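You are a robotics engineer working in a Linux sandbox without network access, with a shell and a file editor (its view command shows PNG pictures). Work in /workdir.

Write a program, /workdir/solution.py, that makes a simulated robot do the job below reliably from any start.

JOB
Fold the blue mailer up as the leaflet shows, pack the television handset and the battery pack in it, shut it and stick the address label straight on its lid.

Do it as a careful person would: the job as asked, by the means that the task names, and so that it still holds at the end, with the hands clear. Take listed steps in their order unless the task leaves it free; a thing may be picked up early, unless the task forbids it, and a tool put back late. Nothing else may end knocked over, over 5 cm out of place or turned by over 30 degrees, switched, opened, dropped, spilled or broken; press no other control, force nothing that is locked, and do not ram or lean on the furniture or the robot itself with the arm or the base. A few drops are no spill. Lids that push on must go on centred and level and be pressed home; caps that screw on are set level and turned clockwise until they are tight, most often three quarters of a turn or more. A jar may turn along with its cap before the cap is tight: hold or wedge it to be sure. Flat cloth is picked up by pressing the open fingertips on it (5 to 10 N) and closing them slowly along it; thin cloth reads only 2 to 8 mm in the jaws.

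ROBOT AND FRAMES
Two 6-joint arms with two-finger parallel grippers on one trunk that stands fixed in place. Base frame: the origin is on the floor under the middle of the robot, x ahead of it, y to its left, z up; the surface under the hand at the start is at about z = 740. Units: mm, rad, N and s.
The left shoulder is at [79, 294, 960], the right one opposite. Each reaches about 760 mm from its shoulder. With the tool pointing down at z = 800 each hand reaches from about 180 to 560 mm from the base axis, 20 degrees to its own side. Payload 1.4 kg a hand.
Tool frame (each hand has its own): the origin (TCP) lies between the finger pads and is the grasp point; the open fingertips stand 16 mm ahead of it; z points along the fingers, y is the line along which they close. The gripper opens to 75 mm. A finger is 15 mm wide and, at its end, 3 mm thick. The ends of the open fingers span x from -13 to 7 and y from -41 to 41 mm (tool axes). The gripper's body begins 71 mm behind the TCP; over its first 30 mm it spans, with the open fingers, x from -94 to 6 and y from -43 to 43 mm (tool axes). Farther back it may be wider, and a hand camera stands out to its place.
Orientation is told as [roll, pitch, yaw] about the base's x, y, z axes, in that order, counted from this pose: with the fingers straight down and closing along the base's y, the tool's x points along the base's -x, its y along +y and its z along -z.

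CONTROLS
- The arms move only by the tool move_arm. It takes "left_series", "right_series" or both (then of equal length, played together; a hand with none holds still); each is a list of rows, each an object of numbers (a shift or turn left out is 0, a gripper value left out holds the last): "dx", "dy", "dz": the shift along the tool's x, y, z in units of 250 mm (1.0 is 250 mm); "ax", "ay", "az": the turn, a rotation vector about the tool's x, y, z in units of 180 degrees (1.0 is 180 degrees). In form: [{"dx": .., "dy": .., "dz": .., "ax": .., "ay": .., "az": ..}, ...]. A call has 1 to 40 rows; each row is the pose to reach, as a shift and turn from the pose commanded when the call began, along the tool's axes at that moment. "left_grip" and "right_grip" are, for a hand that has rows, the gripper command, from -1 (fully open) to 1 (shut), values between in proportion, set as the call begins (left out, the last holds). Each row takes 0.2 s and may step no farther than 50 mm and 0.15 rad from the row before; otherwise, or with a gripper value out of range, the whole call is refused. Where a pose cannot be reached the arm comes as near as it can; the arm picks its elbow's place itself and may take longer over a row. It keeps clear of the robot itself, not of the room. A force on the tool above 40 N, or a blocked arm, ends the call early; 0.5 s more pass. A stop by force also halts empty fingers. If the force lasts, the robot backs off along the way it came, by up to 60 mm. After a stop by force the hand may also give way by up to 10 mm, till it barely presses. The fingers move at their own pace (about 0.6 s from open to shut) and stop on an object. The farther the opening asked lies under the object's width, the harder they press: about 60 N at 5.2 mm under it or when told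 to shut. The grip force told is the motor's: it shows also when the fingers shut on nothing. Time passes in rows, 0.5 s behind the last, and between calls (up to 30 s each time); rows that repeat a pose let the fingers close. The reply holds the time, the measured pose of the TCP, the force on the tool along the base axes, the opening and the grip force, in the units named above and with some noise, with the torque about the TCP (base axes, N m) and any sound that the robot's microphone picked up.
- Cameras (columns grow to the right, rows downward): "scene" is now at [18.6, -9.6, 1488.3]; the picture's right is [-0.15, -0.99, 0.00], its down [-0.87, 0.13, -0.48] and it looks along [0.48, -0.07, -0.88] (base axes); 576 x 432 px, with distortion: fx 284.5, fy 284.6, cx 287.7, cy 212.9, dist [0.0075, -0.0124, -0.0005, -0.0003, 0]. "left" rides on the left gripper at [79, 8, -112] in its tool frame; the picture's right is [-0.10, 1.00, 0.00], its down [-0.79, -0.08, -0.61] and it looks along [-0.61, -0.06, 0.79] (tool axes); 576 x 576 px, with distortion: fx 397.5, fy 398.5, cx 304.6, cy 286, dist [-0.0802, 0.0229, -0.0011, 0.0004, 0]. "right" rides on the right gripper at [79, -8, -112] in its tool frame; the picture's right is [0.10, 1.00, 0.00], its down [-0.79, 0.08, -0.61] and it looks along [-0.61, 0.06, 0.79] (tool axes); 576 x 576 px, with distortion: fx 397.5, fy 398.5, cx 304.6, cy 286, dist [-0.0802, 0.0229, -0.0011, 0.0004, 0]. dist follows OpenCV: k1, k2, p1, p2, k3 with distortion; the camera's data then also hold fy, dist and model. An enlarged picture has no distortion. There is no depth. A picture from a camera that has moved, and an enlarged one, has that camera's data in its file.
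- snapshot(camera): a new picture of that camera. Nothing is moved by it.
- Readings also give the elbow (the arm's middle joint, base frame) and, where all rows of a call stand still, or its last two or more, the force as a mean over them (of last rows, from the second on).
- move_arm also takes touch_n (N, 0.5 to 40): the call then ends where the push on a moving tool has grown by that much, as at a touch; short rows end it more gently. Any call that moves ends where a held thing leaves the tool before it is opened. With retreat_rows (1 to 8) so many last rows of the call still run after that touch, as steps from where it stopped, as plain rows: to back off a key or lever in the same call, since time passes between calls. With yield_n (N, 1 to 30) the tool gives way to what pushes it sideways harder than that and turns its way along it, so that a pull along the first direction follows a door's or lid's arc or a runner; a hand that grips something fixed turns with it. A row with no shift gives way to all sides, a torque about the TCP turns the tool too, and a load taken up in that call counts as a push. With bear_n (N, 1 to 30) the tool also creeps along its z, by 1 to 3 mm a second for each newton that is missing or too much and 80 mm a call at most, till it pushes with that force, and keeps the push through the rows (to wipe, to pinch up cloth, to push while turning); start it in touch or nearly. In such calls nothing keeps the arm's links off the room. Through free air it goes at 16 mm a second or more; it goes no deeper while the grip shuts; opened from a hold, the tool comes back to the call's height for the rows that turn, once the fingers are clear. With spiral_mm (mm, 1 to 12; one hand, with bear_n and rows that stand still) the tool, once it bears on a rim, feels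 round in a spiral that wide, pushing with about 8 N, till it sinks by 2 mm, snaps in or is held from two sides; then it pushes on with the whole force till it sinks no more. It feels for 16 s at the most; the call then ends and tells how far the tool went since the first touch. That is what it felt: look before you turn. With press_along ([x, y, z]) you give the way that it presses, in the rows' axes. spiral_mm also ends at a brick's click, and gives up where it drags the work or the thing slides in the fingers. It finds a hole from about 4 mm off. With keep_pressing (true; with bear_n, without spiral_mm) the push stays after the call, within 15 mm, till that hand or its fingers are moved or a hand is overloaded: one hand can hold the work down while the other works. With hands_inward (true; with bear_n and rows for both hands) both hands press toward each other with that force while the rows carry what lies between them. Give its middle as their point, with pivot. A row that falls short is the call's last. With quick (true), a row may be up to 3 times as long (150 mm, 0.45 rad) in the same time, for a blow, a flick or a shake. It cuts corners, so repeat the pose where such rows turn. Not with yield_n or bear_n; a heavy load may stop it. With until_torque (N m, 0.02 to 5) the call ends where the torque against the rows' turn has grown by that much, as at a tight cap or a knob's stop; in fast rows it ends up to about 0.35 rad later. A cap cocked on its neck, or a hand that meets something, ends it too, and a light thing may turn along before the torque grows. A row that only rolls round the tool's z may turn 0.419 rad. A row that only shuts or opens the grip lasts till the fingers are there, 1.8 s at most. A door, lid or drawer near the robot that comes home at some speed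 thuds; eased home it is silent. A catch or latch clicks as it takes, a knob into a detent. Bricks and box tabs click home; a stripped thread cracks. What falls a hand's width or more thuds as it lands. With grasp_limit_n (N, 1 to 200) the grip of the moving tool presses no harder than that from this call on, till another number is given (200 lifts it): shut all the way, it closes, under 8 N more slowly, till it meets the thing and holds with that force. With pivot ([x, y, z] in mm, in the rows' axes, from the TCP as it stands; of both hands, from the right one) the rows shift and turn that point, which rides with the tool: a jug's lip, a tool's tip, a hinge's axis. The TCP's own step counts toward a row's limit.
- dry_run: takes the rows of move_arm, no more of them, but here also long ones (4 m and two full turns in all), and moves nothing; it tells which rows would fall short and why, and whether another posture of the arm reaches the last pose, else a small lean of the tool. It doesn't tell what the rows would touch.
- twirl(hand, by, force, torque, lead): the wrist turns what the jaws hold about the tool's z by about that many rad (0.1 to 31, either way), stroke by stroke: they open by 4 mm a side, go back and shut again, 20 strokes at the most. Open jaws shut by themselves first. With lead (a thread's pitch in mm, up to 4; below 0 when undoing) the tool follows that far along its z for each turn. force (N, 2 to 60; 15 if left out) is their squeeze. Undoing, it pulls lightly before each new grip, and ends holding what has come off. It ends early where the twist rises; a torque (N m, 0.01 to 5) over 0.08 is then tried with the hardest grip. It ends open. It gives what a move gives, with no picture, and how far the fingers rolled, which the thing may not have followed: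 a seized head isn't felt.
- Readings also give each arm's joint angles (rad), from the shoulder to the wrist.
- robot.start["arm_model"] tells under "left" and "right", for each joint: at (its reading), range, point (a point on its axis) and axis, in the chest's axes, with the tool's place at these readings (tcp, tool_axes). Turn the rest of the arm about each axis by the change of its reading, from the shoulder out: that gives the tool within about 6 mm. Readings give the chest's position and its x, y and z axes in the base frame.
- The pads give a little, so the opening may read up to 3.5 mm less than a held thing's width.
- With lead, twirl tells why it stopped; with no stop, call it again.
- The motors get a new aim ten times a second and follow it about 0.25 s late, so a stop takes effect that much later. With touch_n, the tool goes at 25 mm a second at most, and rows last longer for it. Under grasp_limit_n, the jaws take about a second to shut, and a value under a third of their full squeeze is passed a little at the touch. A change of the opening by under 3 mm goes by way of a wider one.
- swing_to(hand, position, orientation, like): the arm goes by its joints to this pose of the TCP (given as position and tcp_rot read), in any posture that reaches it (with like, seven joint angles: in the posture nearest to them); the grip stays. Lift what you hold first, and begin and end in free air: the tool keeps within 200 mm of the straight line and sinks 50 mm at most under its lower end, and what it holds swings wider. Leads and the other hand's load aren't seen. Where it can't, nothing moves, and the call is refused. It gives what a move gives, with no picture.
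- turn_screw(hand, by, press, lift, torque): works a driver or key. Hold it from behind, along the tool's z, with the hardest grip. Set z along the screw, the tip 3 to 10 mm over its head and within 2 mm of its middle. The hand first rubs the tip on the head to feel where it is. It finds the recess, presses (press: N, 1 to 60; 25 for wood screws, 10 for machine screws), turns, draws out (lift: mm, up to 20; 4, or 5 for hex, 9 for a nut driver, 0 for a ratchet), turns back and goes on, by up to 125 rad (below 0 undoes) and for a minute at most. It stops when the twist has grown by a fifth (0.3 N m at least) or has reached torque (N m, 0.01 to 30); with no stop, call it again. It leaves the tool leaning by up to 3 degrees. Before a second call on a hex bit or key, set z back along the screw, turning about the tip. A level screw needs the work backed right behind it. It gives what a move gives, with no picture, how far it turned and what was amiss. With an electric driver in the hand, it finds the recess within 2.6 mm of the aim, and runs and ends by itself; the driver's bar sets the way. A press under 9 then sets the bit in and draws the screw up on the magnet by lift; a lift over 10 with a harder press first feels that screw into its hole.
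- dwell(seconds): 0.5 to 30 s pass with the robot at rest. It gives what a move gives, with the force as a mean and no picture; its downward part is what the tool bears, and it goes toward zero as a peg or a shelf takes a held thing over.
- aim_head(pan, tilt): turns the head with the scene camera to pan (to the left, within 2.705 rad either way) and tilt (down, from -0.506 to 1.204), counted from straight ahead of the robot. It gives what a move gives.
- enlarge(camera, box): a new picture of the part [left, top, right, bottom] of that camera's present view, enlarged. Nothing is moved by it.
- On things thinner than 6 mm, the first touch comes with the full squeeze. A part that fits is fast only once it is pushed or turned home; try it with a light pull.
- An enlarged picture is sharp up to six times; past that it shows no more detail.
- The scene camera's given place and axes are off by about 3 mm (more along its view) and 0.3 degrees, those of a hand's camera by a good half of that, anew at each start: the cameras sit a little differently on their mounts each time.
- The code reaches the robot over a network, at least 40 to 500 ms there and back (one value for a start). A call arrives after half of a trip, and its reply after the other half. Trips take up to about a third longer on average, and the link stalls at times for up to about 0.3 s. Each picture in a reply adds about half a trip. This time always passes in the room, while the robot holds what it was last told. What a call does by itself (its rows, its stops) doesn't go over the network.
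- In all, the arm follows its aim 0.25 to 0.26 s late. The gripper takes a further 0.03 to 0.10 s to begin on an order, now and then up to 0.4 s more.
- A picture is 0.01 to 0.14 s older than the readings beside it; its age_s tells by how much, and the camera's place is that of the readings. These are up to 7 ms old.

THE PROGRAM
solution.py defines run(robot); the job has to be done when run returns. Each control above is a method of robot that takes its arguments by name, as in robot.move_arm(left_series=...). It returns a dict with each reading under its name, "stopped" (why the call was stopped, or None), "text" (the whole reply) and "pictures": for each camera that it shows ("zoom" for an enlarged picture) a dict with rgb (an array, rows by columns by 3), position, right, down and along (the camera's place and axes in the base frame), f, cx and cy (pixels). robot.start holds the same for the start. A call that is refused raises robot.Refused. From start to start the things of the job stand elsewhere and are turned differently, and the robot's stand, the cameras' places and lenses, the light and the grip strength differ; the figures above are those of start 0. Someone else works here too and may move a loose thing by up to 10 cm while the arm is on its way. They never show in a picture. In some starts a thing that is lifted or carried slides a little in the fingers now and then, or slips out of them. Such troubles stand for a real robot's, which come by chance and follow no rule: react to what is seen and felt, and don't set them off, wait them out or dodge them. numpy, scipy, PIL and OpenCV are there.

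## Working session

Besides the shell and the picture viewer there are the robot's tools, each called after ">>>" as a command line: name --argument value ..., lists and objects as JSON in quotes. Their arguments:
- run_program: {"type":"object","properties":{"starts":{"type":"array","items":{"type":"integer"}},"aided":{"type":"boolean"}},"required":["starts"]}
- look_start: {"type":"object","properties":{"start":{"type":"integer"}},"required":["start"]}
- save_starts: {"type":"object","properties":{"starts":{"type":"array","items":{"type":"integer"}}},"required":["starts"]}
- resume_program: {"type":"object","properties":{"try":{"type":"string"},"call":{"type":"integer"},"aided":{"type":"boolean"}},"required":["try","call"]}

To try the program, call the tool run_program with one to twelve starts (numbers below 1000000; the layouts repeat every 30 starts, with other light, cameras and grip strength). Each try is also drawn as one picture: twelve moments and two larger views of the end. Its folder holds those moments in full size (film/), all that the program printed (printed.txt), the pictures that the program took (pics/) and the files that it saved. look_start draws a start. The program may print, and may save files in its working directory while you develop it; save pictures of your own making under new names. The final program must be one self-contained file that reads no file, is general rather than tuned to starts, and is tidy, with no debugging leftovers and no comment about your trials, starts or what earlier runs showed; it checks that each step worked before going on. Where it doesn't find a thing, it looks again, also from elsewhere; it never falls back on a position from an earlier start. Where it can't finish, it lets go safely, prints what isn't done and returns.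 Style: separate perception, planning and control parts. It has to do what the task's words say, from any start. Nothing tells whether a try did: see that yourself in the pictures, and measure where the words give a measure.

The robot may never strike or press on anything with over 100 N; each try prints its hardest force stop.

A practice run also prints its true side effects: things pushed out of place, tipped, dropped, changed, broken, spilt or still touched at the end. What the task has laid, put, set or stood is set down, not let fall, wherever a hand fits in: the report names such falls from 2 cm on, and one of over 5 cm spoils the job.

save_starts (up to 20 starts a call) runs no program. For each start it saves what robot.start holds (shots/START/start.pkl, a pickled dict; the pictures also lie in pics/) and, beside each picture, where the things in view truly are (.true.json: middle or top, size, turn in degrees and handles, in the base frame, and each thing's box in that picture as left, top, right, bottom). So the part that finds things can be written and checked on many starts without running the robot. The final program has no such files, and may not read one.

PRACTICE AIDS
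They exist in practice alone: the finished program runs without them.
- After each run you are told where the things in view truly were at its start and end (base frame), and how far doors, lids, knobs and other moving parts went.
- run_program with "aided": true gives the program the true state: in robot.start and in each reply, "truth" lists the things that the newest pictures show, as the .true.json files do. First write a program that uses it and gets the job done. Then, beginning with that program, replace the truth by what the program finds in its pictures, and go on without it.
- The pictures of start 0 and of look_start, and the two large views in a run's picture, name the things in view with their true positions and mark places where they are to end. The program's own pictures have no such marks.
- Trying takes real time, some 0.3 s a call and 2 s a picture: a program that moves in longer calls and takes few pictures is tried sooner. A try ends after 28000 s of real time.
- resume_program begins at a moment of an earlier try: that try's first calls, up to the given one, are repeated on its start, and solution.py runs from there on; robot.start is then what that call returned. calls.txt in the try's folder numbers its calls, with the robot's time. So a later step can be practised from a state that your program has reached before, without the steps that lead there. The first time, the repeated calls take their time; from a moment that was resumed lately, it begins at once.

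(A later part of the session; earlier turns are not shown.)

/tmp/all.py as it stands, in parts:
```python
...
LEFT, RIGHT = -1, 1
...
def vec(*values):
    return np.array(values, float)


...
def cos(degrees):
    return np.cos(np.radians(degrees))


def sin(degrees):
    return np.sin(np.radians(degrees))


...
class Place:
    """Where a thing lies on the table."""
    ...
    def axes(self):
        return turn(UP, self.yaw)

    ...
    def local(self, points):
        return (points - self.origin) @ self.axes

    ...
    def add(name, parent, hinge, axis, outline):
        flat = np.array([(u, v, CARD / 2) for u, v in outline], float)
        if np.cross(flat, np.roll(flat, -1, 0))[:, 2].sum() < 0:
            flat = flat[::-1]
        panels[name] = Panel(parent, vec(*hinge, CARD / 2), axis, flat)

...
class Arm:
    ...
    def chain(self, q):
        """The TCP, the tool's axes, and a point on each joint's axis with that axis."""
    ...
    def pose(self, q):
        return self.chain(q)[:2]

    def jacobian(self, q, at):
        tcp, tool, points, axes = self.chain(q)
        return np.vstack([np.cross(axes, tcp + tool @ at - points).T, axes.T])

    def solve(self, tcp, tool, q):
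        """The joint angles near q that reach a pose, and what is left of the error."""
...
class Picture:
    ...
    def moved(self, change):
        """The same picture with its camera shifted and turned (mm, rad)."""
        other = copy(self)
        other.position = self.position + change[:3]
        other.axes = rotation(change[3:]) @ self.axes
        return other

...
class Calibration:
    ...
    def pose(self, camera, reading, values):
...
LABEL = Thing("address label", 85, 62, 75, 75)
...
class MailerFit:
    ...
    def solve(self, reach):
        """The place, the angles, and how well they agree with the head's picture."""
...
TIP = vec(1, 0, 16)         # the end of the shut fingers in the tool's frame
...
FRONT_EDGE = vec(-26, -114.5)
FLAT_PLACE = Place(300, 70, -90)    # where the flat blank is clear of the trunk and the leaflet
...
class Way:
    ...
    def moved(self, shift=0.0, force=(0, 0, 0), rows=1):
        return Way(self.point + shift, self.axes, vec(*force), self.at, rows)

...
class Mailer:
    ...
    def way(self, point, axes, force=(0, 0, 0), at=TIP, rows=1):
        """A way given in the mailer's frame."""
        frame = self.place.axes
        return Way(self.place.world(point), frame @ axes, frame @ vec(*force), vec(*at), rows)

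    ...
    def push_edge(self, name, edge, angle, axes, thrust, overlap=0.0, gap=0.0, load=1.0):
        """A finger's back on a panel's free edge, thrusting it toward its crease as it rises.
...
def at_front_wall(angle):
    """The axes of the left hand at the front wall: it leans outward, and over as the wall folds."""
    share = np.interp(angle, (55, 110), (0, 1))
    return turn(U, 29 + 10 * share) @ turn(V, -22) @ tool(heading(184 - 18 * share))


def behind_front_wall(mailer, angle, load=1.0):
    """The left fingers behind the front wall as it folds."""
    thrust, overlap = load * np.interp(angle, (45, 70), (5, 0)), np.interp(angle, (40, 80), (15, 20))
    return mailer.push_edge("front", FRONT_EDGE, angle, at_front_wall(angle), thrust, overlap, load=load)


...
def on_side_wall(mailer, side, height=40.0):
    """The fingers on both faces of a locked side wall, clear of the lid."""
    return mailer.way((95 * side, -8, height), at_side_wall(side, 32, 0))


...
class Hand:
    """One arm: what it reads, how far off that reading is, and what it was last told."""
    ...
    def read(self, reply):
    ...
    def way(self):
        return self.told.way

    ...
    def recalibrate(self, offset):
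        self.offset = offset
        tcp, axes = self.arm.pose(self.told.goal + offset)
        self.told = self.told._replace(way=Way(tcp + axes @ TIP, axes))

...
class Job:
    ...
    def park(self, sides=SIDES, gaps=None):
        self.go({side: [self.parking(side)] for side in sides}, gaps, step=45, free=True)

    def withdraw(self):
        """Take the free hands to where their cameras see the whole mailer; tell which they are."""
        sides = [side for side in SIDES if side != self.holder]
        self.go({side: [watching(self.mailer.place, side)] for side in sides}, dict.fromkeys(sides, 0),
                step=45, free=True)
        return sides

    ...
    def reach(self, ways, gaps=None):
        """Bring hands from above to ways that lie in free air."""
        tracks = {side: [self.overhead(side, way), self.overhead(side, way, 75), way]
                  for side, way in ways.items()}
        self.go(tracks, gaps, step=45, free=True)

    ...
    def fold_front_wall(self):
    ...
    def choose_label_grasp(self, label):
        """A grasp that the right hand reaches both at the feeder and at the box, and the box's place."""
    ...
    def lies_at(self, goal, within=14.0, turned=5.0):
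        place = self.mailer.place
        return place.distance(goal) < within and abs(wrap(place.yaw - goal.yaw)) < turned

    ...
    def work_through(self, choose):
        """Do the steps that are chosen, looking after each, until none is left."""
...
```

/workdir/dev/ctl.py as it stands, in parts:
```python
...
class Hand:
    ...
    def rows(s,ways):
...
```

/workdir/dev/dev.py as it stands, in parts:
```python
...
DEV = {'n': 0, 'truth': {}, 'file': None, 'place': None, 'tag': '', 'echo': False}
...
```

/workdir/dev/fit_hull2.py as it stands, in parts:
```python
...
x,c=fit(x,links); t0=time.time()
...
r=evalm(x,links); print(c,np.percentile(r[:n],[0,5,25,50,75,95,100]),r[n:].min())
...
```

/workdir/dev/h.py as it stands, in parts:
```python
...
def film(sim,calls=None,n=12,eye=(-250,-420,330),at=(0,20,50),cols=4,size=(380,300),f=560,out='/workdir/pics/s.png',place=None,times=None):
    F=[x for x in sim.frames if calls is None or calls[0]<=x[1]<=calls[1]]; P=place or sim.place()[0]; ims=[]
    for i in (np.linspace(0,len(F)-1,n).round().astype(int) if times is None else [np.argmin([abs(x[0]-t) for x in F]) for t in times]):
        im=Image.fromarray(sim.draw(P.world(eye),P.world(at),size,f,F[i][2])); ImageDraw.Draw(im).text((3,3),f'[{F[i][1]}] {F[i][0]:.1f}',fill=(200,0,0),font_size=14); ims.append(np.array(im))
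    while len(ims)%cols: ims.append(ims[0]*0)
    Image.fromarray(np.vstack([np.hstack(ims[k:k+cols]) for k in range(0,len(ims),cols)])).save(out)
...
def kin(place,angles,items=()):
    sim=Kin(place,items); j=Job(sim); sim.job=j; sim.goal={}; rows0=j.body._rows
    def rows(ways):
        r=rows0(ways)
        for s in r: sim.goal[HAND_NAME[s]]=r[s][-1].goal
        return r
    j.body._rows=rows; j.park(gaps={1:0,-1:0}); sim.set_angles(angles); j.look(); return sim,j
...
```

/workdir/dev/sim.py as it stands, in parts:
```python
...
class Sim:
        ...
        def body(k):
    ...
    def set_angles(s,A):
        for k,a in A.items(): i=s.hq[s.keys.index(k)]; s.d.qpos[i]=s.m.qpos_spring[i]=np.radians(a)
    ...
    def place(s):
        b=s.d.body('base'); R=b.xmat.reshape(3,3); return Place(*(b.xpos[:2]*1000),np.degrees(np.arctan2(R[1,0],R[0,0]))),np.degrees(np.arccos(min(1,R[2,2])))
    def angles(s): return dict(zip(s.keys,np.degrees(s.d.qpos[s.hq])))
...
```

View /workdir/pics/s.png

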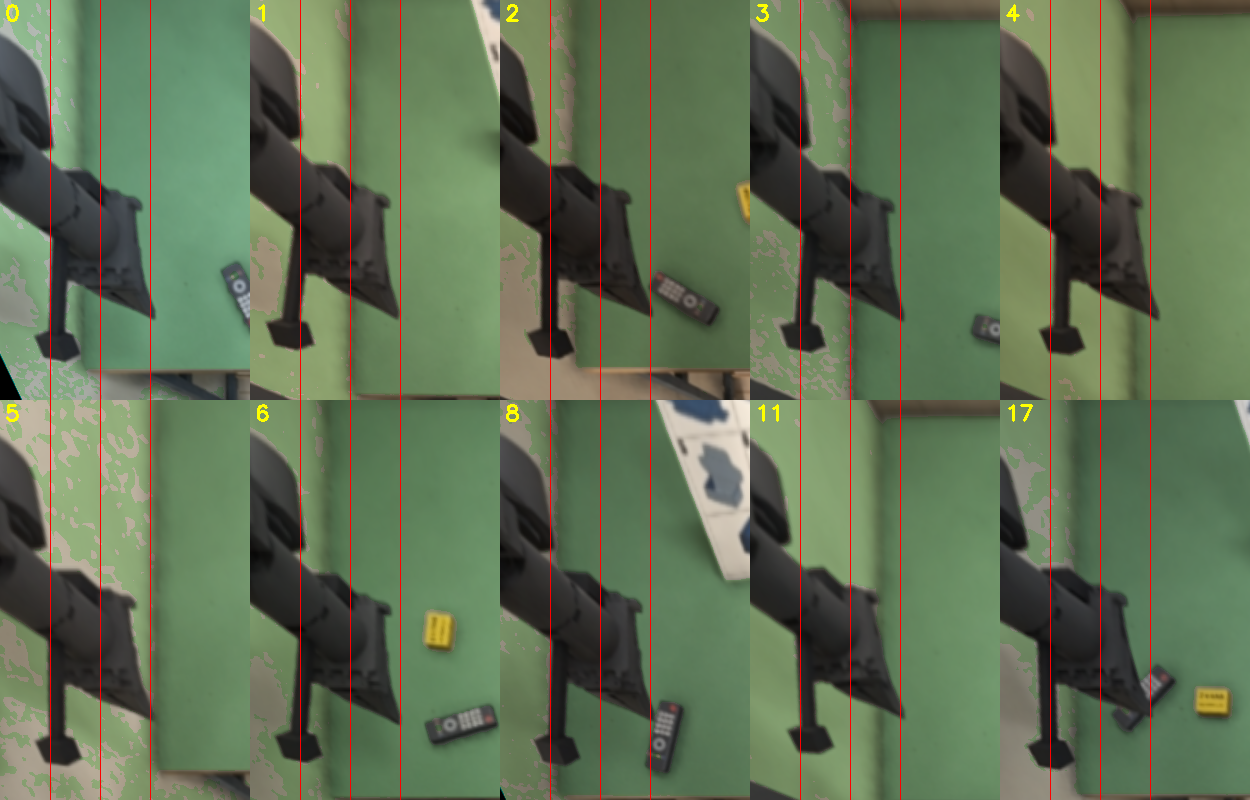

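```bash
cd /workdir; cat > /tmp/s2.py <<'E'
exec(open('/workdir/dev/ld.py').read())
import traceback,sys
os.chdir('/tmp')
sim,j=kin(FLAT_PLACE,{}); DEV['job']=j; j.take_stock=lambda p:0
near={}; WY={}
_cr=check_rows
def check_rows(body,rows):
    _cr(body,rows); f=sys._getframe(2)
    while f.f_code.co_name in('go','insist','reach','bear','lift_off','<lambda>'): f=f.f_back
    for s in rows:
        y=max(-s*body.hands[s].arm.chain(r.goal)[2][2:,1].min() if s>0 else body.hands[s].arm.chain(r.goal)[2][2:,1].max() for r in rows[s][len(rows[s])//3:])
        if s<0 and y>400: WY[f.f_code.co_name]=max(WY.get(f.f_code.co_name,0),round(y))
def log(*a):
    if str(a[0]).strip()=='NEAR':
        for k,v in a[1].items(): near[k]=min(near.get(k,99),v[0])
    elif str(a[0]).startswith(('---','!!!')): print(str(a[0]).split('(')[0],*a[1:],end=' ')
def look(expected={}):
    j.withdraw(); j.mailer.angles.update(expected)
    if expected.get(('inner',1),0)==90 or expected.get(('inner',-1),0)==90: j.body.clicks=2
    if 'label' in STEP[0] and j.lies_at(j.choose_label_grasp(LP)[1],25,7): j.label=Place(22,0,0)
    print(near or '',WY or ''); near.clear(); WY.clear()
j.look=look; LP=Place(400,-420,200); STEP=['']
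j.locate=lambda t:LP if t is LABEL else Place(385,378,180); j.locate_closely=lambda t,n:n
Hand.push=lambda s:s.way.force*3
def grip(side): j.holder=side; j.reach({side:on_side_wall(j.mailer,side,80)},{side:44})
j.grip_tray=grip
def fetch(t): j.packed.add(t)
j.fetch=fetch
for c in(j.next_fold,j.next_packing,j.next_shutting,j.next_labelling):
    STEP[0]=c.__name__
    try: j.work_through(c)
    except Exception: traceback.print_exc()
E
python3 /tmp/s2.py 2>&1 | cut -c1-200
```

```text
--- raise a wing   {'withdraw': 455}
--- raise the lid   {'withdraw': 455}
--- slide the blank   {'withdraw': 453}
--- fold the back wall   {'withdraw': 453}
--- fold the front wall  {'left trunk': 2, 'arms': 2} {'withdraw': 453}
--- free the left back ear   {'hold_for_ears': 453, 'nudge_back_ear': 408, 'withdraw': 453}
--- fold the left ears   {'hold_for_ears': 453, 'withdraw': 453}
--- free the right back ear   {'withdraw': 453}
--- fold the right ears   {'withdraw': 453}
--- raise the right wall   {'withdraw': 453}
--- lock the right wall   {'withdraw': 453}
--- raise the left wall   {'iron_ridge': 401, 'withdraw': 453}
--- lock the left wall  {'arms': 2} {'lock_side_wall': 420, 'withdraw': 453}
--- pack the television handset   {'withdraw': 453}
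--- pack the battery pack   {'withdraw': 453}
--- slide the tray to fold the tuck flap   
--- fold the tuck flap   
--- slide the tray to turn the right wing   
--- turn the right wing  {'arms': -1} 
--- slide the tray to crease the right wing   
--- crease the right wing   
--- slide the tray to turn the left wing   
--- slide the tray to turn the left wing   
--- turn the left wing   
--- slide the tray to crease the left wing   
--- crease the left wing   
--- slide the tray   
--- crease the lid   
--- tuck the lid in   
--- stick the label on  {'arms': -5} 
--- rub the label down  {'arms': -25} 
```

```bash
cd /workdir; cat > /tmp/f1.py <<'E'
exec(open('/workdir/dev/h.py').read())
import sys
DEV['echo']=False; os.chdir('/tmp')
def trial(F,dv,dz,mu=0.52,kk=1.0,show=False):
    sim=Sim(Place(407,70,-90),mu=(mu,0.5,0.4),kk=kk); j=Job(sim); j.park(gaps={1:0,-1:0}); sim.set_angles({'back':79,'lid':-31,('wing',1):24,'front':F}); j.look()
    h=j.hands[LEFT]; q,_=h.arm.solve(behind_front_wall(j.mailer,70).tcp,behind_front_wall(j.mailer,70).axes,h.arm.home)
    h.recalibrate(-np.linalg.solve(h.arm.jacobian(q,TIP),np.r_[dv,0,dz,0,0,0]))
    out=[]
    def hook(n):
        if n=='over': out.append((round(sim.angles()['front']),sim.place()[0].local(h.arm.pose(h.joints)[0]+h.arm.pose(h.joints)[1]@TIP).round().astype(int).tolist())); raise StopIteration
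    DEV['hook']=hook; sim.rec=show
    try: j.fold_front_wall()
    except StopIteration: pass
    if show: film(sim,n=12,eye=(-420,-160,160),at=(0,-60,40),times=np.linspace(sim.d.time-7,sim.d.time,12),f=900)
    return out[0]
if __name__=='__main__':
  for F in (45,0):
    for mu in (0.52,0.9):
        print(F,mu,[(dv,dz,trial(F,dv,dz,mu)) for dv,dz in ((0,0),(0,-6),(8,0),(-8,0),(8,-6),(-8,-6))],flush=True)
E
time python3 /tmp/f1.py
```

```text
45 0.52 [(0, 0, (137, [-17, -28, 30])), (0, -6, (138, [-17, -34, 24])), (8, 0, (139, [-18, -29, 27])), (-8, 0, (129, [-17, -33, 33])), (8, -6, (140, [-18, -35, 22])), (-8, -6, (133, [-16, -35, 27]))]
45 0.9 [(0, 0, (137, [-17, -28, 30])), (0, -6, (138, [-17, -32, 26])), (8, 0, (139, [-18, -30, 27])), (-8, 0, (130, [-16, -30, 36])), (8, -6, (139, [-18, -34, 23])), (-8, -6, (134, [-15, -32, 30]))]
0 0.52 [(0, 0, (140, [-18, -28, 28])), (0, -6, (140, [-15, -32, 24])), (8, 0, (140, [-16, -28, 27])), (-8, 0, (133, [-18, -31, 31])), (8, -6, (140, [-14, -32, 24])), (-8, -6, (72, [-23, -61, 3]))]
0 0.9 [(0, 0, (140, [-19, -28, 28])), (0, -6, (140, [-16, -32, 24])), (8, 0, (140, [-17, -28, 28])), (-8, 0, (134, [-18, -29, 33])), (8, -6, (0, [-24, -12, 19])), (-8, -6, (16, [-20, -112, 2]))]
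real	0m36.814s
user	0m36.934s
sys	0m0.075s
```

```bash
cd /workdir; cat > /tmp/f2.py <<'E'
import sys
src=open('/tmp/f1.py').read().split("if __name__")[0]; exec(src)
def make(o1,o2,bias,th=5):
    def bfw(mailer, angle, load=1.0):
        thrust, overlap = load * np.interp(angle, (45, 70), (th, 0)), np.interp(angle, (40, 80), (o1, o2))
        way=mailer.push_edge("front", FRONT_EDGE, angle, at_front_wall(angle), thrust, overlap, load=load)
        out=mailer.place.axes@vec(0,-cos(angle),sin(angle))
        return way.moved(force=way.force+out*load*np.interp(angle,(40,60,110,135),(0,bias,bias,bias/2)))
    return bfw
ERR=((0,0),(-8,-6),(-13,0),(-13,-4),(0,-9),(8,5),(0,7),(-8,6),(12,0))
for cfg in eval(sys.argv[1]):
    behind_front_wall=make(*cfg)
    for F in (0,45):
        print(cfg,F,' '.join(f'{r[0]}/{r[1][2]}' for r in [trial(F,dv,dz,0.6,1.15) for dv,dz in ERR]),flush=True)
E
(python3 /tmp/f2.py "[(15,20,0),(15,20,1.5),(15,15,0),(15,15,1.5)]" > /tmp/o1 &  python3 /tmp/f2.py "[(12,12,0),(15,20,3),(15,15,1.5,3),(12,15,1,3)]" > /tmp/o2; wait); cat /tmp/o1 /tmp/o2
```

```text
(15, 20, 0) 0 140/27 67/8 0/26 10/2 72/3 139/30 135/34 129/36 137/28
(15, 20, 0) 45 137/29 132/27 122/34 123/29 138/21 138/30 133/36 126/39 140/25
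(15, 20, 1.5) 0 140/28 136/27 0/31 11/2 140/24 139/31 135/35 130/39 137/30
(15, 20, 1.5) 45 137/31 133/32 125/40 126/37 138/24 138/33 133/39 127/43 140/27
(15, 15, 0) 0 140/29 73/3 0/28 10/2 73/3 139/32 135/36 130/39 137/30
(15, 15, 0) 45 137/32 133/29 124/36 126/32 138/24 138/33 134/39 127/42 140/28
(15, 15, 1.5) 0 140/30 137/30 0/35 122/30 140/26 139/34 135/38 131/41 137/31
(15, 15, 1.5) 45 137/34 134/34 126/43 128/39 139/27 139/36 134/42 128/46 140/30
(12, 12, 0) 0 140/31 136/21 0/30 72/6 140/22 139/34 135/38 131/41 138/32
(12, 12, 0) 45 138/33 134/31 125/38 127/34 139/26 139/35 134/41 128/43 140/29
(15, 20, 3) 0 140/30 131/33 0/36 65/14 140/25 139/35 135/38 130/41 137/32
(15, 20, 3) 45 137/35 133/34 125/44 127/40 138/27 138/39 133/43 127/47 139/36
(15, 15, 1.5, 3) 0 140/31 137/30 0/35 119/28 140/26 139/34 135/38 131/42 138/31
(15, 15, 1.5, 3) 45 137/34 134/35 126/43 128/40 139/28 139/36 134/42 128/46 140/30
(12, 15, 1, 3) 0 139/31 136/27 0/32 58/10 140/26 139/34 135/38 131/41 137/32
(12, 15, 1, 3) 45 137/34 134/33 126/41 127/38 139/26 139/35 134/41 128/45 140/30
```

```bash
cd /workdir; cut -c1-210 runs/084_start17/log.txt | grep -v "checkpoint\|recover" | sed -n '2,75p'
```

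```text
[1] prepare<prepare t=1 |r[ 315 -106  201] P[-0.  0. -0.] g75 |l[344 186 201] P[-0.  -0.  -0.1] g75 box(448,-77,113,t0)
calibration {0: 1, 1: 3, -1: 3} [-0.3  0.6 -0.2 -1.2  0.5 -1.   0.8 -0.9  0.4 -4.8 -2.8  0.5] [ 0.8 -1.   3.2  0.4  1.1  1.3  0.8  0.8  1.6  0.   0.2 -0.  -2.1 -0.3 -0.5 -0.1 -0.2  0.2] rms [0.6 0.8 0.5 0.7 0.7
   NEAR {'left joint': (8, 1)}
   found television handset  (array([405. , 493.5, 133.2]), array([12. , -4.5, -3.8]))
   found battery pack  (array([396.2, 356.8, 267.5]), array([11.2, -4.2,  0.5]))
   found battery pack near (array([404. , 354.5, 267.5]), array([19. , -6.5,  0.5]))
   found battery pack near (array([406.2, 354.8, 266.5]), array([21.2, -6.2, -0.5]))
[35] slide<square_up t=50 |r[-48  59   0] P[ 1.3 -4.4 -9.2] g0 |l[218  60   3] P[  3.1   4.2 -10.4] g0 box(407,-19,149,t0)
[36] slide<square_up t=52 |r[-47  55  -1] P[ 1.  -4.1 -9.2] g0 |l[220  63   3] P[  2.9   4.5 -11.6] g0 box(407,-16,150,t0)
[44] slide<square_up t=70 |r[-43  27   0] P[-4.  -3.2 -9.9] g0 |l[ 114 -138    5] P[  3.8   4.3 -11.4] g0 box(414,44,166,t0)
[45] slide<square_up t=71 |r[-49  18  -1] P[-3.1 -3.1 -9.7] g0 |l[ 127 -127    4] P[  4.4   4.  -10.2] g0 box(414,45,170,t0)
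[46] slide<square_up t=73 |r[-47  17  -1] P[-2.5 -3.6 -9.9] g0 |l[ 130 -127    4] P[ 4.7  3.4 -9.1] g0
[47] slide<square_up t=74 |r[-47  16   0] P[-2.  -3.8 -9.8] g0 |l[ 133 -126    4] P[ 4.9  2.7 -8.8] g0 box(414,45,171,t0)
   NEAR {'left joint': (8, 14)}
[55] slide<square_up t=92 |r[-22 120   0] P[ -3.6  -3.8 -10.4] g0 |l[101 -75   5] P[  4.8   0.1 -11.4] g0 box(401,49,-168,t0)
[56] slide<square_up t=93 |r[-30 111   0] P[-3.1 -3.8 -9.9] g0 |l[129 -68   5] P[ 2.4 -2.6 -9.8] g0 box(402,52,-166,t0)
[57] slide<square_up t=95 |l[127 -83   3] P[ 0.5 -2.8 -8.3] g0 box(403,53,-166,t0)
[58] slide<square_up t=96 |r[-33 113   0] P[-3.2 -2.9 -9. ] g0 |l[125 -85   2] P[-1.3 -3.3 -7.2] g0
[59] slide<square_up t=97 |l[122 -87   3] P[-2.7 -3.5 -6. ] g0
   NEAR {'left joint': (8, 14)}
[67] slide<square_up t=116 |r[ 62 108   0] P[ -1.8  -1.9 -10.3] g0 |l[  56 -123    0] P[ 7.6 -1.1 -6.8] g0 box(412,49,-165,t0)
[68] slide<square_up t=118 |r[ 66 109   2] P[ -2.3  -3.5 -11.8] g0 |l[  97 -127    1] P[ 6.7 -1.5 -9.6] g0
      > stopped in row 3 (left hand): the force on the tool passed its limit at 40 N (the readings are from after the stop); the commanded pose is now the measured one box(413,51,-165,t0)
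!!! setback stopped in row 3 (left hand): the force on the tool passed its limit at 40 N (the readings are from after the stop); the commanded pose is now the measured one
[79] slide<square_up t=143 |r[ 84 108   0] P[ 3.9 -1.8 -9.2] g0 |l[  77 -133   -1] P[ 7.7 -2.3 -6.4] g0 box(419,41,-164,t0)
[80] slide<square_up t=144 |r[ 90 101   0] P[ 3.2 -2.5 -9.9] g0 |l[ 113 -141   -1] P[ 7.5 -2.1 -6.5] g0 box(413,44,-165,t0)
[81] slide<square_up t=145 |r[ 88 101   0] P[ 2.3 -2.9 -9.7] g0 |l[ 119 -145   -1] P[ 6.6 -2.6 -5.7] g0
[82] slide<square_up t=147 |l[ 117 -144    0] P[ 5.4 -2.9 -8.2] g0
[83] slide<square_up t=148 |r[ 87 101  -1] P[ 0.6 -3.2 -8.7] g0
[91] slide<square_up t=167 |r[ 73 114   0] P[-1.6 -2.4 -9.5] g0 |l[  69 -128    0] P[ 7.7 -1.3 -6.3] g0 box(416,31,-162,t0)
[92] slide<square_up t=168 |r[ 70 107   0] P[ -2.1  -3.2 -10.5] g0 |l[ 109 -135    0] P[ 6.6 -1.6 -7.7] g0 box(418,38,-162,t0)
[93] slide<square_up t=170 |r[ 69 104   0] P[ -2.3  -3.3 -10.2] g0 box(419,40,-162,t0)
[94] slide<square_up t=171 |l[ 108 -136    1] P[ 4.1 -3.  -7.8] g0
[95] slide<square_up t=172 |r[ 67 103  -1] P[-2.4 -3.2 -9.7] g0 box(420,42,-162,t0)
[103] slide<square_up t=191 |r[89 83  0] P[-2.5 -3.9 -8.5] g0 |l[  72 -150   -1] P[ 7.5 -2.7 -6.6] g0 box(416,52,-162,t0)
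[104] slide<square_up t=193 |r[86 76  0] P[-2.3 -4.3 -9.5] g0 |l[ 118 -163   -1] P[ 6.6 -2.4 -7.7] g0 box(419,60,-162,t0)
[105] slide<square_up t=194 |l[ 116 -162    1] P[ 5.2 -2.4 -9.7] g0
[106] slide<square_up t=196
[107] slide<square_up t=197 |l[ 114 -162    1] P[ 3.2 -3.5 -8.5] g0
[115] slide<square_up t=215 |r[ 68 101   0] P[-4.9  1.3 -8.8] g0 |l[  24 -122    0] P[ 8.1 -1.3 -7.5] g0 box(423,60,-161,t0)
[116] slide<square_up t=216 |l[  72 -127    0] P[ 7.4 -1.7 -6.8] g0
[117] slide<square_up t=217
[118] slide<square_up t=219 |r[ 68 100   0] P[ -5.3   0.2 -10. ] g0 |l[  72 -126    1] P[ 4.6 -3.2 -7.5] g0
[119] slide<square_up t=220
[127] slide<square_up t=240 |r[76 66  1] P[ 3.7 -1.8 -8.8] g0 |l[  75 -178    0] P[ 6.6 -2.3 -7.9] g0 box(433,84,-158,t0)
[128] slide<square_up t=241 |r[80 64  0] P[  2.9  -2.7 -10.5] g0 |l[ 105 -186    0] P[ 6.5 -1.9 -9.2] g0 box(430,84,-159,t0)
[129] slide<square_up t=243 |r[79 64  0] P[  2.4  -2.9 -10.6] g0 |l[ 107 -188   -1] P[ 6.1 -2.2 -7.3] g0
[130] slide<square_up t=244 |l[ 108 -188    0] P[ 5.3 -2.3 -8.7] g0
[131] slide<square_up t=245 |r[78 63 -1] P[  1.   -3.3 -10.4] g0
   NEAR {'left joint': (7, 13)}
[139] slide<square_up t=264 |r[121  90   0] P[-1.6  3.6 -7.5] g0 |l[  76 -133    0] P[ 7.7 -0.1 -7.5] g0 box(417,76,-159,t0)
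[140] slide<square_up t=266 |l[ 120 -134   -1] P[ 7.1 -0.8 -7.6] g0
[141] slide<square_up t=267 |l[ 121 -133    0] P[ 5.6 -1.6 -7.4] g0
[142] slide<square_up t=268 |r[120  89   0] P[-2.   2.8 -9.3] g0 |l[ 119 -134    1] P[ 4.5 -2.4 -7.9] g0
[143] slide<square_up t=270
[151] slide<square_up t=289 |r[109 132   0] P[-2.3 -4.3 -8.9] g0 |l[  77 -110    0] P[ 6.5 -3.8 -7.5] g0 box(383,48,-146,t0)
[152] slide<square_up t=290 |r[108 125   0] P[-1.8 -4.6 -9.4] g0 |l[ 109 -123   -1] P[ 6.8 -3.4 -7.7] g0 box(384,55,-146,t0)
[160] slide<square_up t=309 |r[76 81  0] P[-4.7 -0.3 -9.5] g0 |l[  -1 -176    3] P[  4.8  -2.9 -10.8] g0 box(341,68,-119,t0)
[161] slide<square_up t=310 |r[68 80  1] P[-3.6 -0.2 -8.9] g0 |l[  11 -183    3] P[  4.7  -2.5 -11.3] g0 box(338,72,-115,t0)
[162] slide<square_up t=311 |l[   9 -181    4] P[  4.7  -2.2 -12.7] g0
[163] slide<square_up t=313 |r[68 80  1] P[-1.6 -0.3 -7.4] g0
[164] slide<square_up t=314
[172] slide<square_up t=332 |r[125  39   1] P[-2.9  3.2 -8.7] g0 |l[ -94 -113    3] P[  3.3  -4.8 -11.4] g0 box(315,73,-102,t0)
[173] slide<square_up t=333 |r[123  40   1] P[-2.7  2.7 -9.1] g0 |l[ -87 -125    2] P[  3.4  -4.8 -11.1] g0 box(310,72,-99,t0)
[181] slide<square_up t=350 |l[-132  -38    3] P[  1.8  -5.7 -11.2] g0 box(307,72,-98,t0)
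[182] slide<square_up t=351 |l[-128  -52    3] P[  2.1  -5.9 -11.3] g0 box(305,72,-97,t0)
[190] slide<square_up t=368 |l[-136  -26    3] P[  1.7  -5.7 -12.1] g0 box(304,72,-97,t0)
[191] slide<square_up t=369 |r[133  10   1] P[-0.4  1.3 -8.7] g0 |l[-131  -43    3] P[  1.8  -5.7 -11.9] g0 box(300,71,-95,t0)
[199] slide<square_up t=385 |l[-139  -15    3] P[  1.4  -5.6 -12.2] g0
[200] slide<square_up t=387 |r[133   5   1] P[-0.3  1.7 -7.8] g0 |l[-135  -29    3] P[  1.6  -5.7 -12.3] g0 box(297,70,-94,t0)
   NEAR {'left joint': (7, 7)}
calibration {0: 1, 1: 4, -1: 4} [-1.3  0.5 -0.1 -1.   0.6 -1.   0.7 -0.3  0.3 -5.6 -3.4 -0.6] [ 0.7 -2.   3.5  0.3  3.   5.4  2.1  0.3  1.1  0.3  0.4 -0.1 -1.9  0.5  0.3 -0.2 -0.4  0.1] rms [0.6 0.5 0.4 0.8 0.8
bias [14.1 -5.8 -1.9]
--- raise a wing (call 222)
```

```bash
cd /workdir; sed -n '/^--- raise a wing/,$p' runs/084_start17/log.txt | cut -c1-190 | grep -v "checkpoint\|recover" | head -90; grep -h "^calibration" runs/084_start17/log.txt | cut -c1-420
```

```text
--- raise a wing (call 222)
[226] pry<open_wing t=429 |r[143 176  -3] P[-8.8  0.7 -3.5] g0 |l[-66 171   1] P[  6.2   0.3 -16.8] g0 box(297,70,-93,t0)
[227] pry<open_wing t=435 |r[121 178  42] P[-2.5 -0.1 -0.5] g0 |l[-67 172   1] P[  2.7   0.3 -16.5] g0 Rw=59
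[228] open_wing<work_through t=437 |r[159 178  25] P[ 0.1 -0.   0.6] g0 Rw=27
## (311,64,-95) 1.00 Rw=28
--- raise the lid (call 234)
[239] raise_lid<work_through t=464 |r[108  63 132] P[-5.2 -4.5 -8.1] g2 box(297,71,-93,t0) B=78 L=5 Rw=22
[240] raise_lid<work_through t=468 L=4
[241] raise_lid<work_through t=469 |r[109  91 125] P[-4.1 -0.9 -5.5] g2 B=61 L=14
## (311,65,-95) 0.99 B=36 L=3 Rw=31
--- slide the blank (call 250)
[253] slide<shift_to t=495 |r[113 103   0] P[-0.8  3.6 -8.6] g0 |l[-143   74    1] P[-0.1  4.4 -9.7] g0 box(371,79,-91,t0) Rw=27
[254] slide<shift_to t=497
[255] slide<shift_to t=498 |r[112 102   1] P[-0.3  2.1 -8.5] g0
[256] slide<shift_to t=499 |l[-141   74    1] P[ 0.5  3.9 -9.8] g0
[257] slide<shift_to t=501 |r[112 101   1] P[-0.2  0.9 -7.7] g0
## (387,71,-93) 0.98 B=29 L=9 T=-5
--- slide the blank near (call 262)
[265] slide<shift_to t=521 |r[134 -89   2] P[  0.1  -4.9 -10.1] g0 |l[-125 -102    1] P[ 0.7 -4.9 -9.7] g0 box(305,76,-90,t0)
## (320,70,-91) 1.00 Rw=24
--- slide the blank near (call 270)
[273] slide<shift_to t=539 |r[130 -28   2] P[ -0.5  -4.7 -10. ] g0 |l[-131  -34    1] P[  0.4  -4.7 -10.2] g0 box(292,75,-89,t0)
## (306,70,-90) 1.00
--- raise the lid (call 278)
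[283] raise_lid<work_through t=564 |r[105  55 132] P[-2.6 -4.8 -6.8] g2 box(291,75,-89,t0) B=88 L=-5 Rw=19
[284] raise_lid<work_through t=568
[285] raise_lid<work_through t=569 |r[105  84 128] P[-1.9 -1.4 -4.3] g2 B=70 L=6
## (304,69,-90) 1.00 B=44 L=2 Rw=26
--- slide the blank (call 294)
[297] slide<shift_to t=595 |r[123 108   1] P[-0.3  2.9 -8.1] g0 |l[-133   93    1] P[ 0.6  4.4 -9.7] g0 box(374,81,-89,t0) Rw=27
[298] slide<shift_to t=597 |r[122 107   1] P[ 0.1  1.4 -8.1] g0
[299] slide<shift_to t=598 |r[121 106   1] P[ 0.1 -0.  -6.9] g0 |l[-130   92    1] P[ 1.2  3.9 -9.6] g0
[300] slide<shift_to t=599 |r[121 105   1] P[ 0.3 -1.4 -5.8] g0
[301] slide<shift_to t=601 |r[123  96   2] P[ 0.3 -2.1 -5.1] g0 box(373,81,-90,t0)
## (388,72,-91) 0.98 F=2
--- slide the blank (call 306)
[309] slide<shift_to t=620 |r[132  15   0] P[-0.2  3.9 -8.9] g0 |l[-127    6    1] P[ 0.8  4.6 -9.5] g0 box(389,80,-89,t0)
[310] slide<shift_to t=622
[311] slide<shift_to t=623
[312] slide<shift_to t=624 |r[130  14   1] P[-0.5  2.2 -8.8] g0
## (403,70,-90) 0.99
--- fold the back wall (call 317)
[322] fold_back_wall<work_through t=650 |r[106  19 121] P[ -3.5  -2.9 -15.8] g3 |l[  9 -33   1] P[  0.5   2.8 -16.4] g0 box(390,80,-89,t0) B=104 L=-10 Rw=20
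[323] crease<fold_back_wall t=652 |r[106  11 119] P[ -7.6  -0.1 -25.4] g2 |l[ 10 -32   2] P[  0.6   3.2 -18.2] g0
      > stopped in row 5 (right hand): the arm was blocked; the commanded pose is now the measured one box(391,81,-89,t0) B=125 L=-35 Rbe=-3 Rw=18
!!! setback stopped in row 5 (right hand): the arm was blocked; the commanded pose is now the measured one
## (403,72,-92) 0.98 B=64 L=-24 Rw=26 Rbe=-5 Lbe=-3
--- fold the back wall (call 332)
[337] fold_back_wall<work_through t=685 |r[120 -19  73] P[-4.7 -3.4 -4.6] g2 |l[ 14 -41   1] P[  0.    4.7 -19.4] g0 box(382,72,-96,t0) B=138 L=-61 Rbe=-8 Rw=18
[340] fold_back_wall<work_through t=701 |r[122  34  93] P[-8.2  1.9 -3.2] g2 |l[ 13 -39   1] P[  0.2   4.5 -19.2] g0 box(384,73,-96,t0) B=102 L=-45 Rbe=-5
## (400,67,-96) 0.98 B=78 L=-33 Rw=19 Rbe=-5 Lbe=-4
--- slide the blank (call 349)
[352] slide<shift_to t=726 |r[138 -29  -1] P[-1.1  8.5 -8.9] g0 |l[-128  -14    1] P[-0.7 -2.4 -9.3] g0 box(386,76,-95,t0) Lbe=-5
[353] slide<shift_to t=727 |r[135  -5  -1] P[-1.6  9.8 -9.3] g0 |l[-132  -17    2] P[-0.9 -2.5 -9.2] g0 box(394,79,-90,t0)
[354] slide<shift_to t=728 |r[133   7  -1] P[-1.7  9.8 -9.4] g0 |l[-134  -18    1] P[-1.1 -2.6 -8.8] g0 box(398,81,-88,t0)
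## (412,72,-89) 0.99 B=70
--- fold the back wall (call 359)
[364] fold_back_wall<work_through t=754 |r[120 -20  71] P[-4.2 -3.3 -4.2] g2 |l[ 14 -39   1] P[  0.1   4.5 -19.2] g0 box(393,71,-96,t0) B=139 L=-62 Rbe=-9 Rw=16
[367] fold_back_wall<work_through t=769 |r[122  37  92] P[-7.3  2.2 -2.1] g2 |l[ 13 -38   1] P[  0.2   4.1 -19. ] g0 box(395,73,-95,t0) B=99 L=-42 Rbe=-5 Rw=17
## (410,66,-95) 0.98 B=74 L=-30 Rw=18 Rbe=-5 Lbe=-2
--- fold the front wall (call 376)
   NEAR {'left trunk': (2, 20)}
[378] prop_front_wall<fold_front_wall t=792 |r[ 39 127  39] P[-1.3  2.7  2.2] g0 box(415,74,-93,t45) B=70 L=-30 Rbe=-3 Rw=20 Lbe=-3
[379] prop_front_wall<fold_front_wall t=795 |l[ -19 -109   -1] P[-0.3 -0.2 -0.1] g0
[380] prop_front_wall<fold_front_wall t=798 |r[41 82 78] P[-1.8  1.8  4.5] g0
[382] fold_front_wall<work_through t=804 |r[21 -9 -3] P[ -0.2   1.1 -17.8] g0 box(400,76,-93,t0) F=9 B=69 L=-31
[383] fold_front_wall<work_through t=809 |r[15  0  4] P[ -0.3  -1.4 -19.3] g0 |l[-35 -97   7] P[ 10.9  51.5 -67.1] g0
      > stopped in row 22 (right hand): the force on the tool passed its limit at 40 N (the readings are from after the stop); the commanded pose is now the measured one box(418,77,-101,t0) 
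!!! setback stopped in row 22 (right hand): the force on the tool passed its limit at 40 N (the readings are from after the stop); the commanded pose is now the measured one
## (434,66,-102) 0.97 err[-3.2  1.1  0.9] B=66 F=18 T=-4 Li=-4 Rw=22 Rbe=0
--- slide the blank (call 392)
[395] slide<shift_to t=837 |l[-121  -55    2] P[ 0.6 -5.3 -9.1] g0 box(415,77,-98,t0)
[396] slide<shift_to t=838 |l[-121  -66    2] P[ 0.4 -5.2 -9.2] g0 box(414,77,-97,t0)
[397] slide<shift_to t=840 |l[-122  -66    2] P[ 0.3 -5.3 -8.8] g0
## (426,68,-99) 0.97 err[-2.8  0.8  0.1]
   NEAR {'left joint': (5, 8)}
real time 1306
calibration {0: 1, 1: 3, -1: 3} [-0.3  0.6 -0.2 -1.2  0.5 -1.   0.8 -0.9  0.4 -4.8 -2.8  0.5] [ 0.8 -1.   3.2  0.4  1.1  1.3  0.8  0.8  1.6  0.   0.2 -0.  -2.1 -0.3 -0.5 -0.1 -0.2  0.2] rms [0.6 0.8 0.5 0.7 0.7 1.4 0.3] [array([456.9, -79.8, 112.3])]
calibration {0: 1, 1: 4, -1: 4} [-1.3  0.5 -0.1 -1.   0.6 -1.   0.7 -0.3  0.3 -5.6 -3.4 -0.6] [ 0.7 -2.   3.5  0.3  3.   5.4  2.1  0.3  1.1  0.3  0.4 -0.1 -1.9  0.5  0.3 -0.2 -0.4  0.1] rms [0.6 0.5 0.4 0.8 0.8 1.2 0.3 0.8 0.3 0.7 1.2 0.7 1.  0.8 0.5 0.5] [array([457.6, -86.6, 111.3]), array([311.1,  64.2, -94.9])]
```

```bash
cd /workdir; sed -n 85,263p src/b_perception.py
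```

```text
    return mask


def match_blank(picture, near=None):
    """A coarse place of the flat blank, anywhere or near a given one; None if there is none."""
    cell, radius = 5.0, 62
    view = TopView(picture, CARD, cell)
    evidence = np.pad(view.card.astype(np.float32) - view.table, radius)
    allowed = np.ones(view.card.shape, bool)
    yaws = np.arange(-180, 180, 3.0)
    if near:
        allowed = np.linalg.norm(view.points - near.origin, axis=-1) < 70
        yaws = near.yaw + np.arange(-12, 13, 3.0)
    best, place = 0.0, None
    for yaw in yaws:
        mask = blank_mask(yaw, cell, radius).astype(np.float32)
        template = 3 * mask - 2 * cv2.dilate(mask, np.ones((7, 7)))
        score = cv2.matchTemplate(evidence, template, cv2.TM_CCORR) * allowed / mask.sum()
        if score.max() > best:
            best, place = score.max(), Place(*view.points.reshape(-1, 3)[score.argmax(), :2], yaw)
    return place if best > (0.15 if near else 0.6) else None


def _rim():
    """Points along the flat blank's outer edge, and the directions away from the card."""
    mask = cv2.morphologyEx(blank_mask(0, 1.0, 300), cv2.MORPH_CLOSE, np.ones((7, 7)))
    points, normals = [], []
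    for panel in PANELS.values():
        for a, b in zip(panel.outline, np.roll(panel.outline, -1, 0)):
            count = int(np.linalg.norm(b - a) / 6)
            normal = np.cross(unit(b - a), UP)
            for point in (a + (b - a) * (i + 0.5) / count for i in range(count)):
                u, v = (point + 5 * normal)[:2].round().astype(int) + 300
                at_tab = abs(point[0]) > 224 and 15 < abs(point[1]) < 41
                at_notch = abs(point[0]) < 12 and point[1] < 0
                if not (mask[u, v] or at_tab or at_notch):
                    points.append(point)
                    normals.append(normal)
    return np.array(points), np.array(normals)


RIM_POINTS, RIM_NORMALS = _rim()


def find_rim(picture, place, reach):
    """Where the picture steps from card to table, across the rim and within `reach` px of it."""
    points = place.world(RIM_POINTS)
    pixels = picture.project(points)
    normals = unit(picture.project(place.world(RIM_POINTS + RIM_NORMALS)) - pixels + 1e-9)
    steps = np.arange(-reach - 4, reach + 4.1, 0.5)
    lines = pixels[:, None] + steps[:, None] * normals[:, None]
    blue, light = picture.sample(picture.blue, lines), picture.sample(picture.light, lines)
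    valid = (blue[:, :-16] > 0.6) & (blue[:, 16:] < 0.35) & (light[:, 16:] > 0.55)
    fall = np.where(valid, blue[:, 6:-10] - blue[:, 10:-6], 0)
    found = fall.max(1) > 0.2
    near_peak = np.abs(np.arange(fall.shape[1]) - fall.argmax(1)[:, None]) <= 3
    weights = (np.maximum(fall, 0) * near_peak)[found]
    shifts = weights @ steps[8:-8] / weights.sum(1)
    return points[found], pixels[found] + shifts[:, None] * normals[found], normals[found]


def fit_blank(picture, place):
    """The place of the flat blank, refined from a coarse one; None if it does not fit."""
    for reach in (14, 7, 3):
        points, targets, normals = find_rim(picture, place, reach)
        if len(points) < 60:
            return None
        local = place.local(points)
        fit = least_squares(
            lambda p: ((picture.project(Place(*p).world(local)) - targets) * normals).sum(1),
            vec(place.x, place.y, place.yaw), loss="soft_l1", f_scale=1.0)
        place = Place(*fit.x)
    return place


Sighting = namedtuple("Sighting", "place position axes spread")


def sight_blank(picture, guess):
    """The camera's pose against the flat blank, as if that lay exactly at the guess."""
    coarse = match_blank(picture, guess)
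    if coarse is None:
        return None
    twist = np.radians(guess.yaw - coarse.yaw) * UP
    change = np.r_[guess.world(coarse.local(picture.position)) - picture.position, twist]
    scale = vec(1, 1, 1, 0.004, 0.004, 0.004)

    def misfit(trial):
        off = ((picture.moved(trial).project(points) - targets) * normals).sum(1)
        return np.r_[off, trial / scale / 40]

    for reach in (30, 18, 10, 5, 3):
        points, targets, normals = find_rim(picture.moved(change), guess, reach)
        if len(points) < 30:
            return None
        fit = least_squares(misfit, change, loss="soft_l1" if reach > 10 else "cauchy",
                            f_scale=max(0.7, reach / 8), x_scale=scale)
        change = fit.x
    if np.median(np.abs(fit.fun)) > 0.8:
        return None
    seen = picture.moved(change)
    return Sighting(guess, seen.position, seen.axes, 2 * np.linalg.inv(fit.jac.T @ fit.jac))


class Calibration:
    """How far the joints and the cameras' mounts are off, from sightings of the flat blank."""
    SCENE = 0
    MOUNT = {SCENE: slice(0, 6), RIGHT: slice(6, 12), LEFT: slice(12, 18)}
    JOINTS = {RIGHT: slice(18, 24), LEFT: slice(24, 30)}
    PRIOR = np.r_[2.5, 2.5, 4, [0.004] * 3, [1.2, 1.2, 1.8, 0.002, 0.002, 0.002] * 2,
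                  [0.015, 0.015, 0.015, 0.06, 0.06, 0.06] * 2]
    NOISE = {SCENE: vec(0.3, 0.3, 0.3, 3e-4, 3e-4, 3e-4),
             RIGHT: vec(1, 1, 1, 0.005, 0.005, 0.005), LEFT: vec(1, 1, 1, 0.005, 0.005, 0.005)}

    def __init__(self, hands, pictures):
        self.hands = hands
        self.mounts = {}
        for side, hand in hands.items():
            picture = Picture(pictures[hand.name])
            self.mounts[side] = (hand.read_axes.T @ (picture.position - hand.read_tcp),
                                 hand.read_axes.T @ picture.axes)
        self.values = np.zeros(30)
        self.places = []
        self.sightings = []

    def reading(self, camera, picture):
        """What the robot says of a camera's pose: the pose itself, or its arm's joints."""
        if camera == self.SCENE:
            return picture.position, picture.axes
        (shift, mount), hand = self.mounts[camera], self.hands[camera]
        axes = picture.axes @ mount.T
        return hand.arm.solve(picture.position - axes @ shift, axes, hand.joints)[0]

    def pose(self, camera, reading, values):
        if camera == self.SCENE:
            position, axes = reading
        else:
            tcp, tool_axes = self.hands[camera].arm.pose(reading + values[self.JOINTS[camera]])
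            shift, mount = self.mounts[camera]
            position, axes = tcp + tool_axes @ shift, tool_axes @ mount
        error = values[self.MOUNT[camera]]
        return position + axes @ error[:3], axes @ rotation(error[3:])

    def picture(self, camera, data):
        """A picture with its camera's pose corrected."""
        picture = Picture(data)
        picture.reading = self.reading(camera, picture)
        picture.position, picture.axes = self.pose(camera, picture.reading, self.values)
        return picture

    def learn(self, place, pictures):
        """Take in pictures of the blank lying near one place; tell how many each camera gave."""
        counts = dict.fromkeys(self.MOUNT, 0)
        for camera, picture in pictures:
            sighting = sight_blank(picture, place)
            if sighting:
                spread = sighting.spread + np.diag(self.NOISE[camera] ** 2)
                whiten = np.linalg.inv(np.linalg.cholesky(spread))
                self.sightings.append((len(self.places), camera, picture.reading, sighting, whiten))
                counts[camera] += 1
        self.places.append(vec(place.x, place.y, place.yaw))
        fit = least_squares(self._misfit, np.r_[self.values, np.ravel(self.places)],
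                            loss="soft_l1", f_scale=2.0,
                            x_scale=np.r_[self.PRIOR, np.ones(3 * len(self.places))])
        self.values, self.places = fit.x[:30], list(fit.x[30:].reshape(-1, 3))
        for side, hand in self.hands.items():
            hand.recalibrate(self.values[self.JOINTS[side]])
        log("calibration", counts, np.degrees(self.values[18:]), self.values[:18] / self.PRIOR[:18], "rms", np.sqrt((fit.fun[:-30 - 3 * len(self.places)].reshape(-1, 6) ** 2).mean(1)), self.places)  # DEV
        return counts

    def _misfit(self, unknowns):
        values, places, rows = unknowns[:30], unknowns[30:].reshape(-1, 3), []
        for index, camera, reading, seen, whiten in self.sightings:
            place = Place(*places[index])
            position, axes = self.pose(camera, reading, values)
            back = seen.place.axes @ place.axes.T
            rows.append(whiten @ np.r_[seen.place.world(place.local(position)) - seen.position,
                                       rotvec(back @ axes @ seen.axes.T)])
        return np.r_[np.ravel(rows), values / self.PRIOR, np.ravel(places - self.places) / 30]
```

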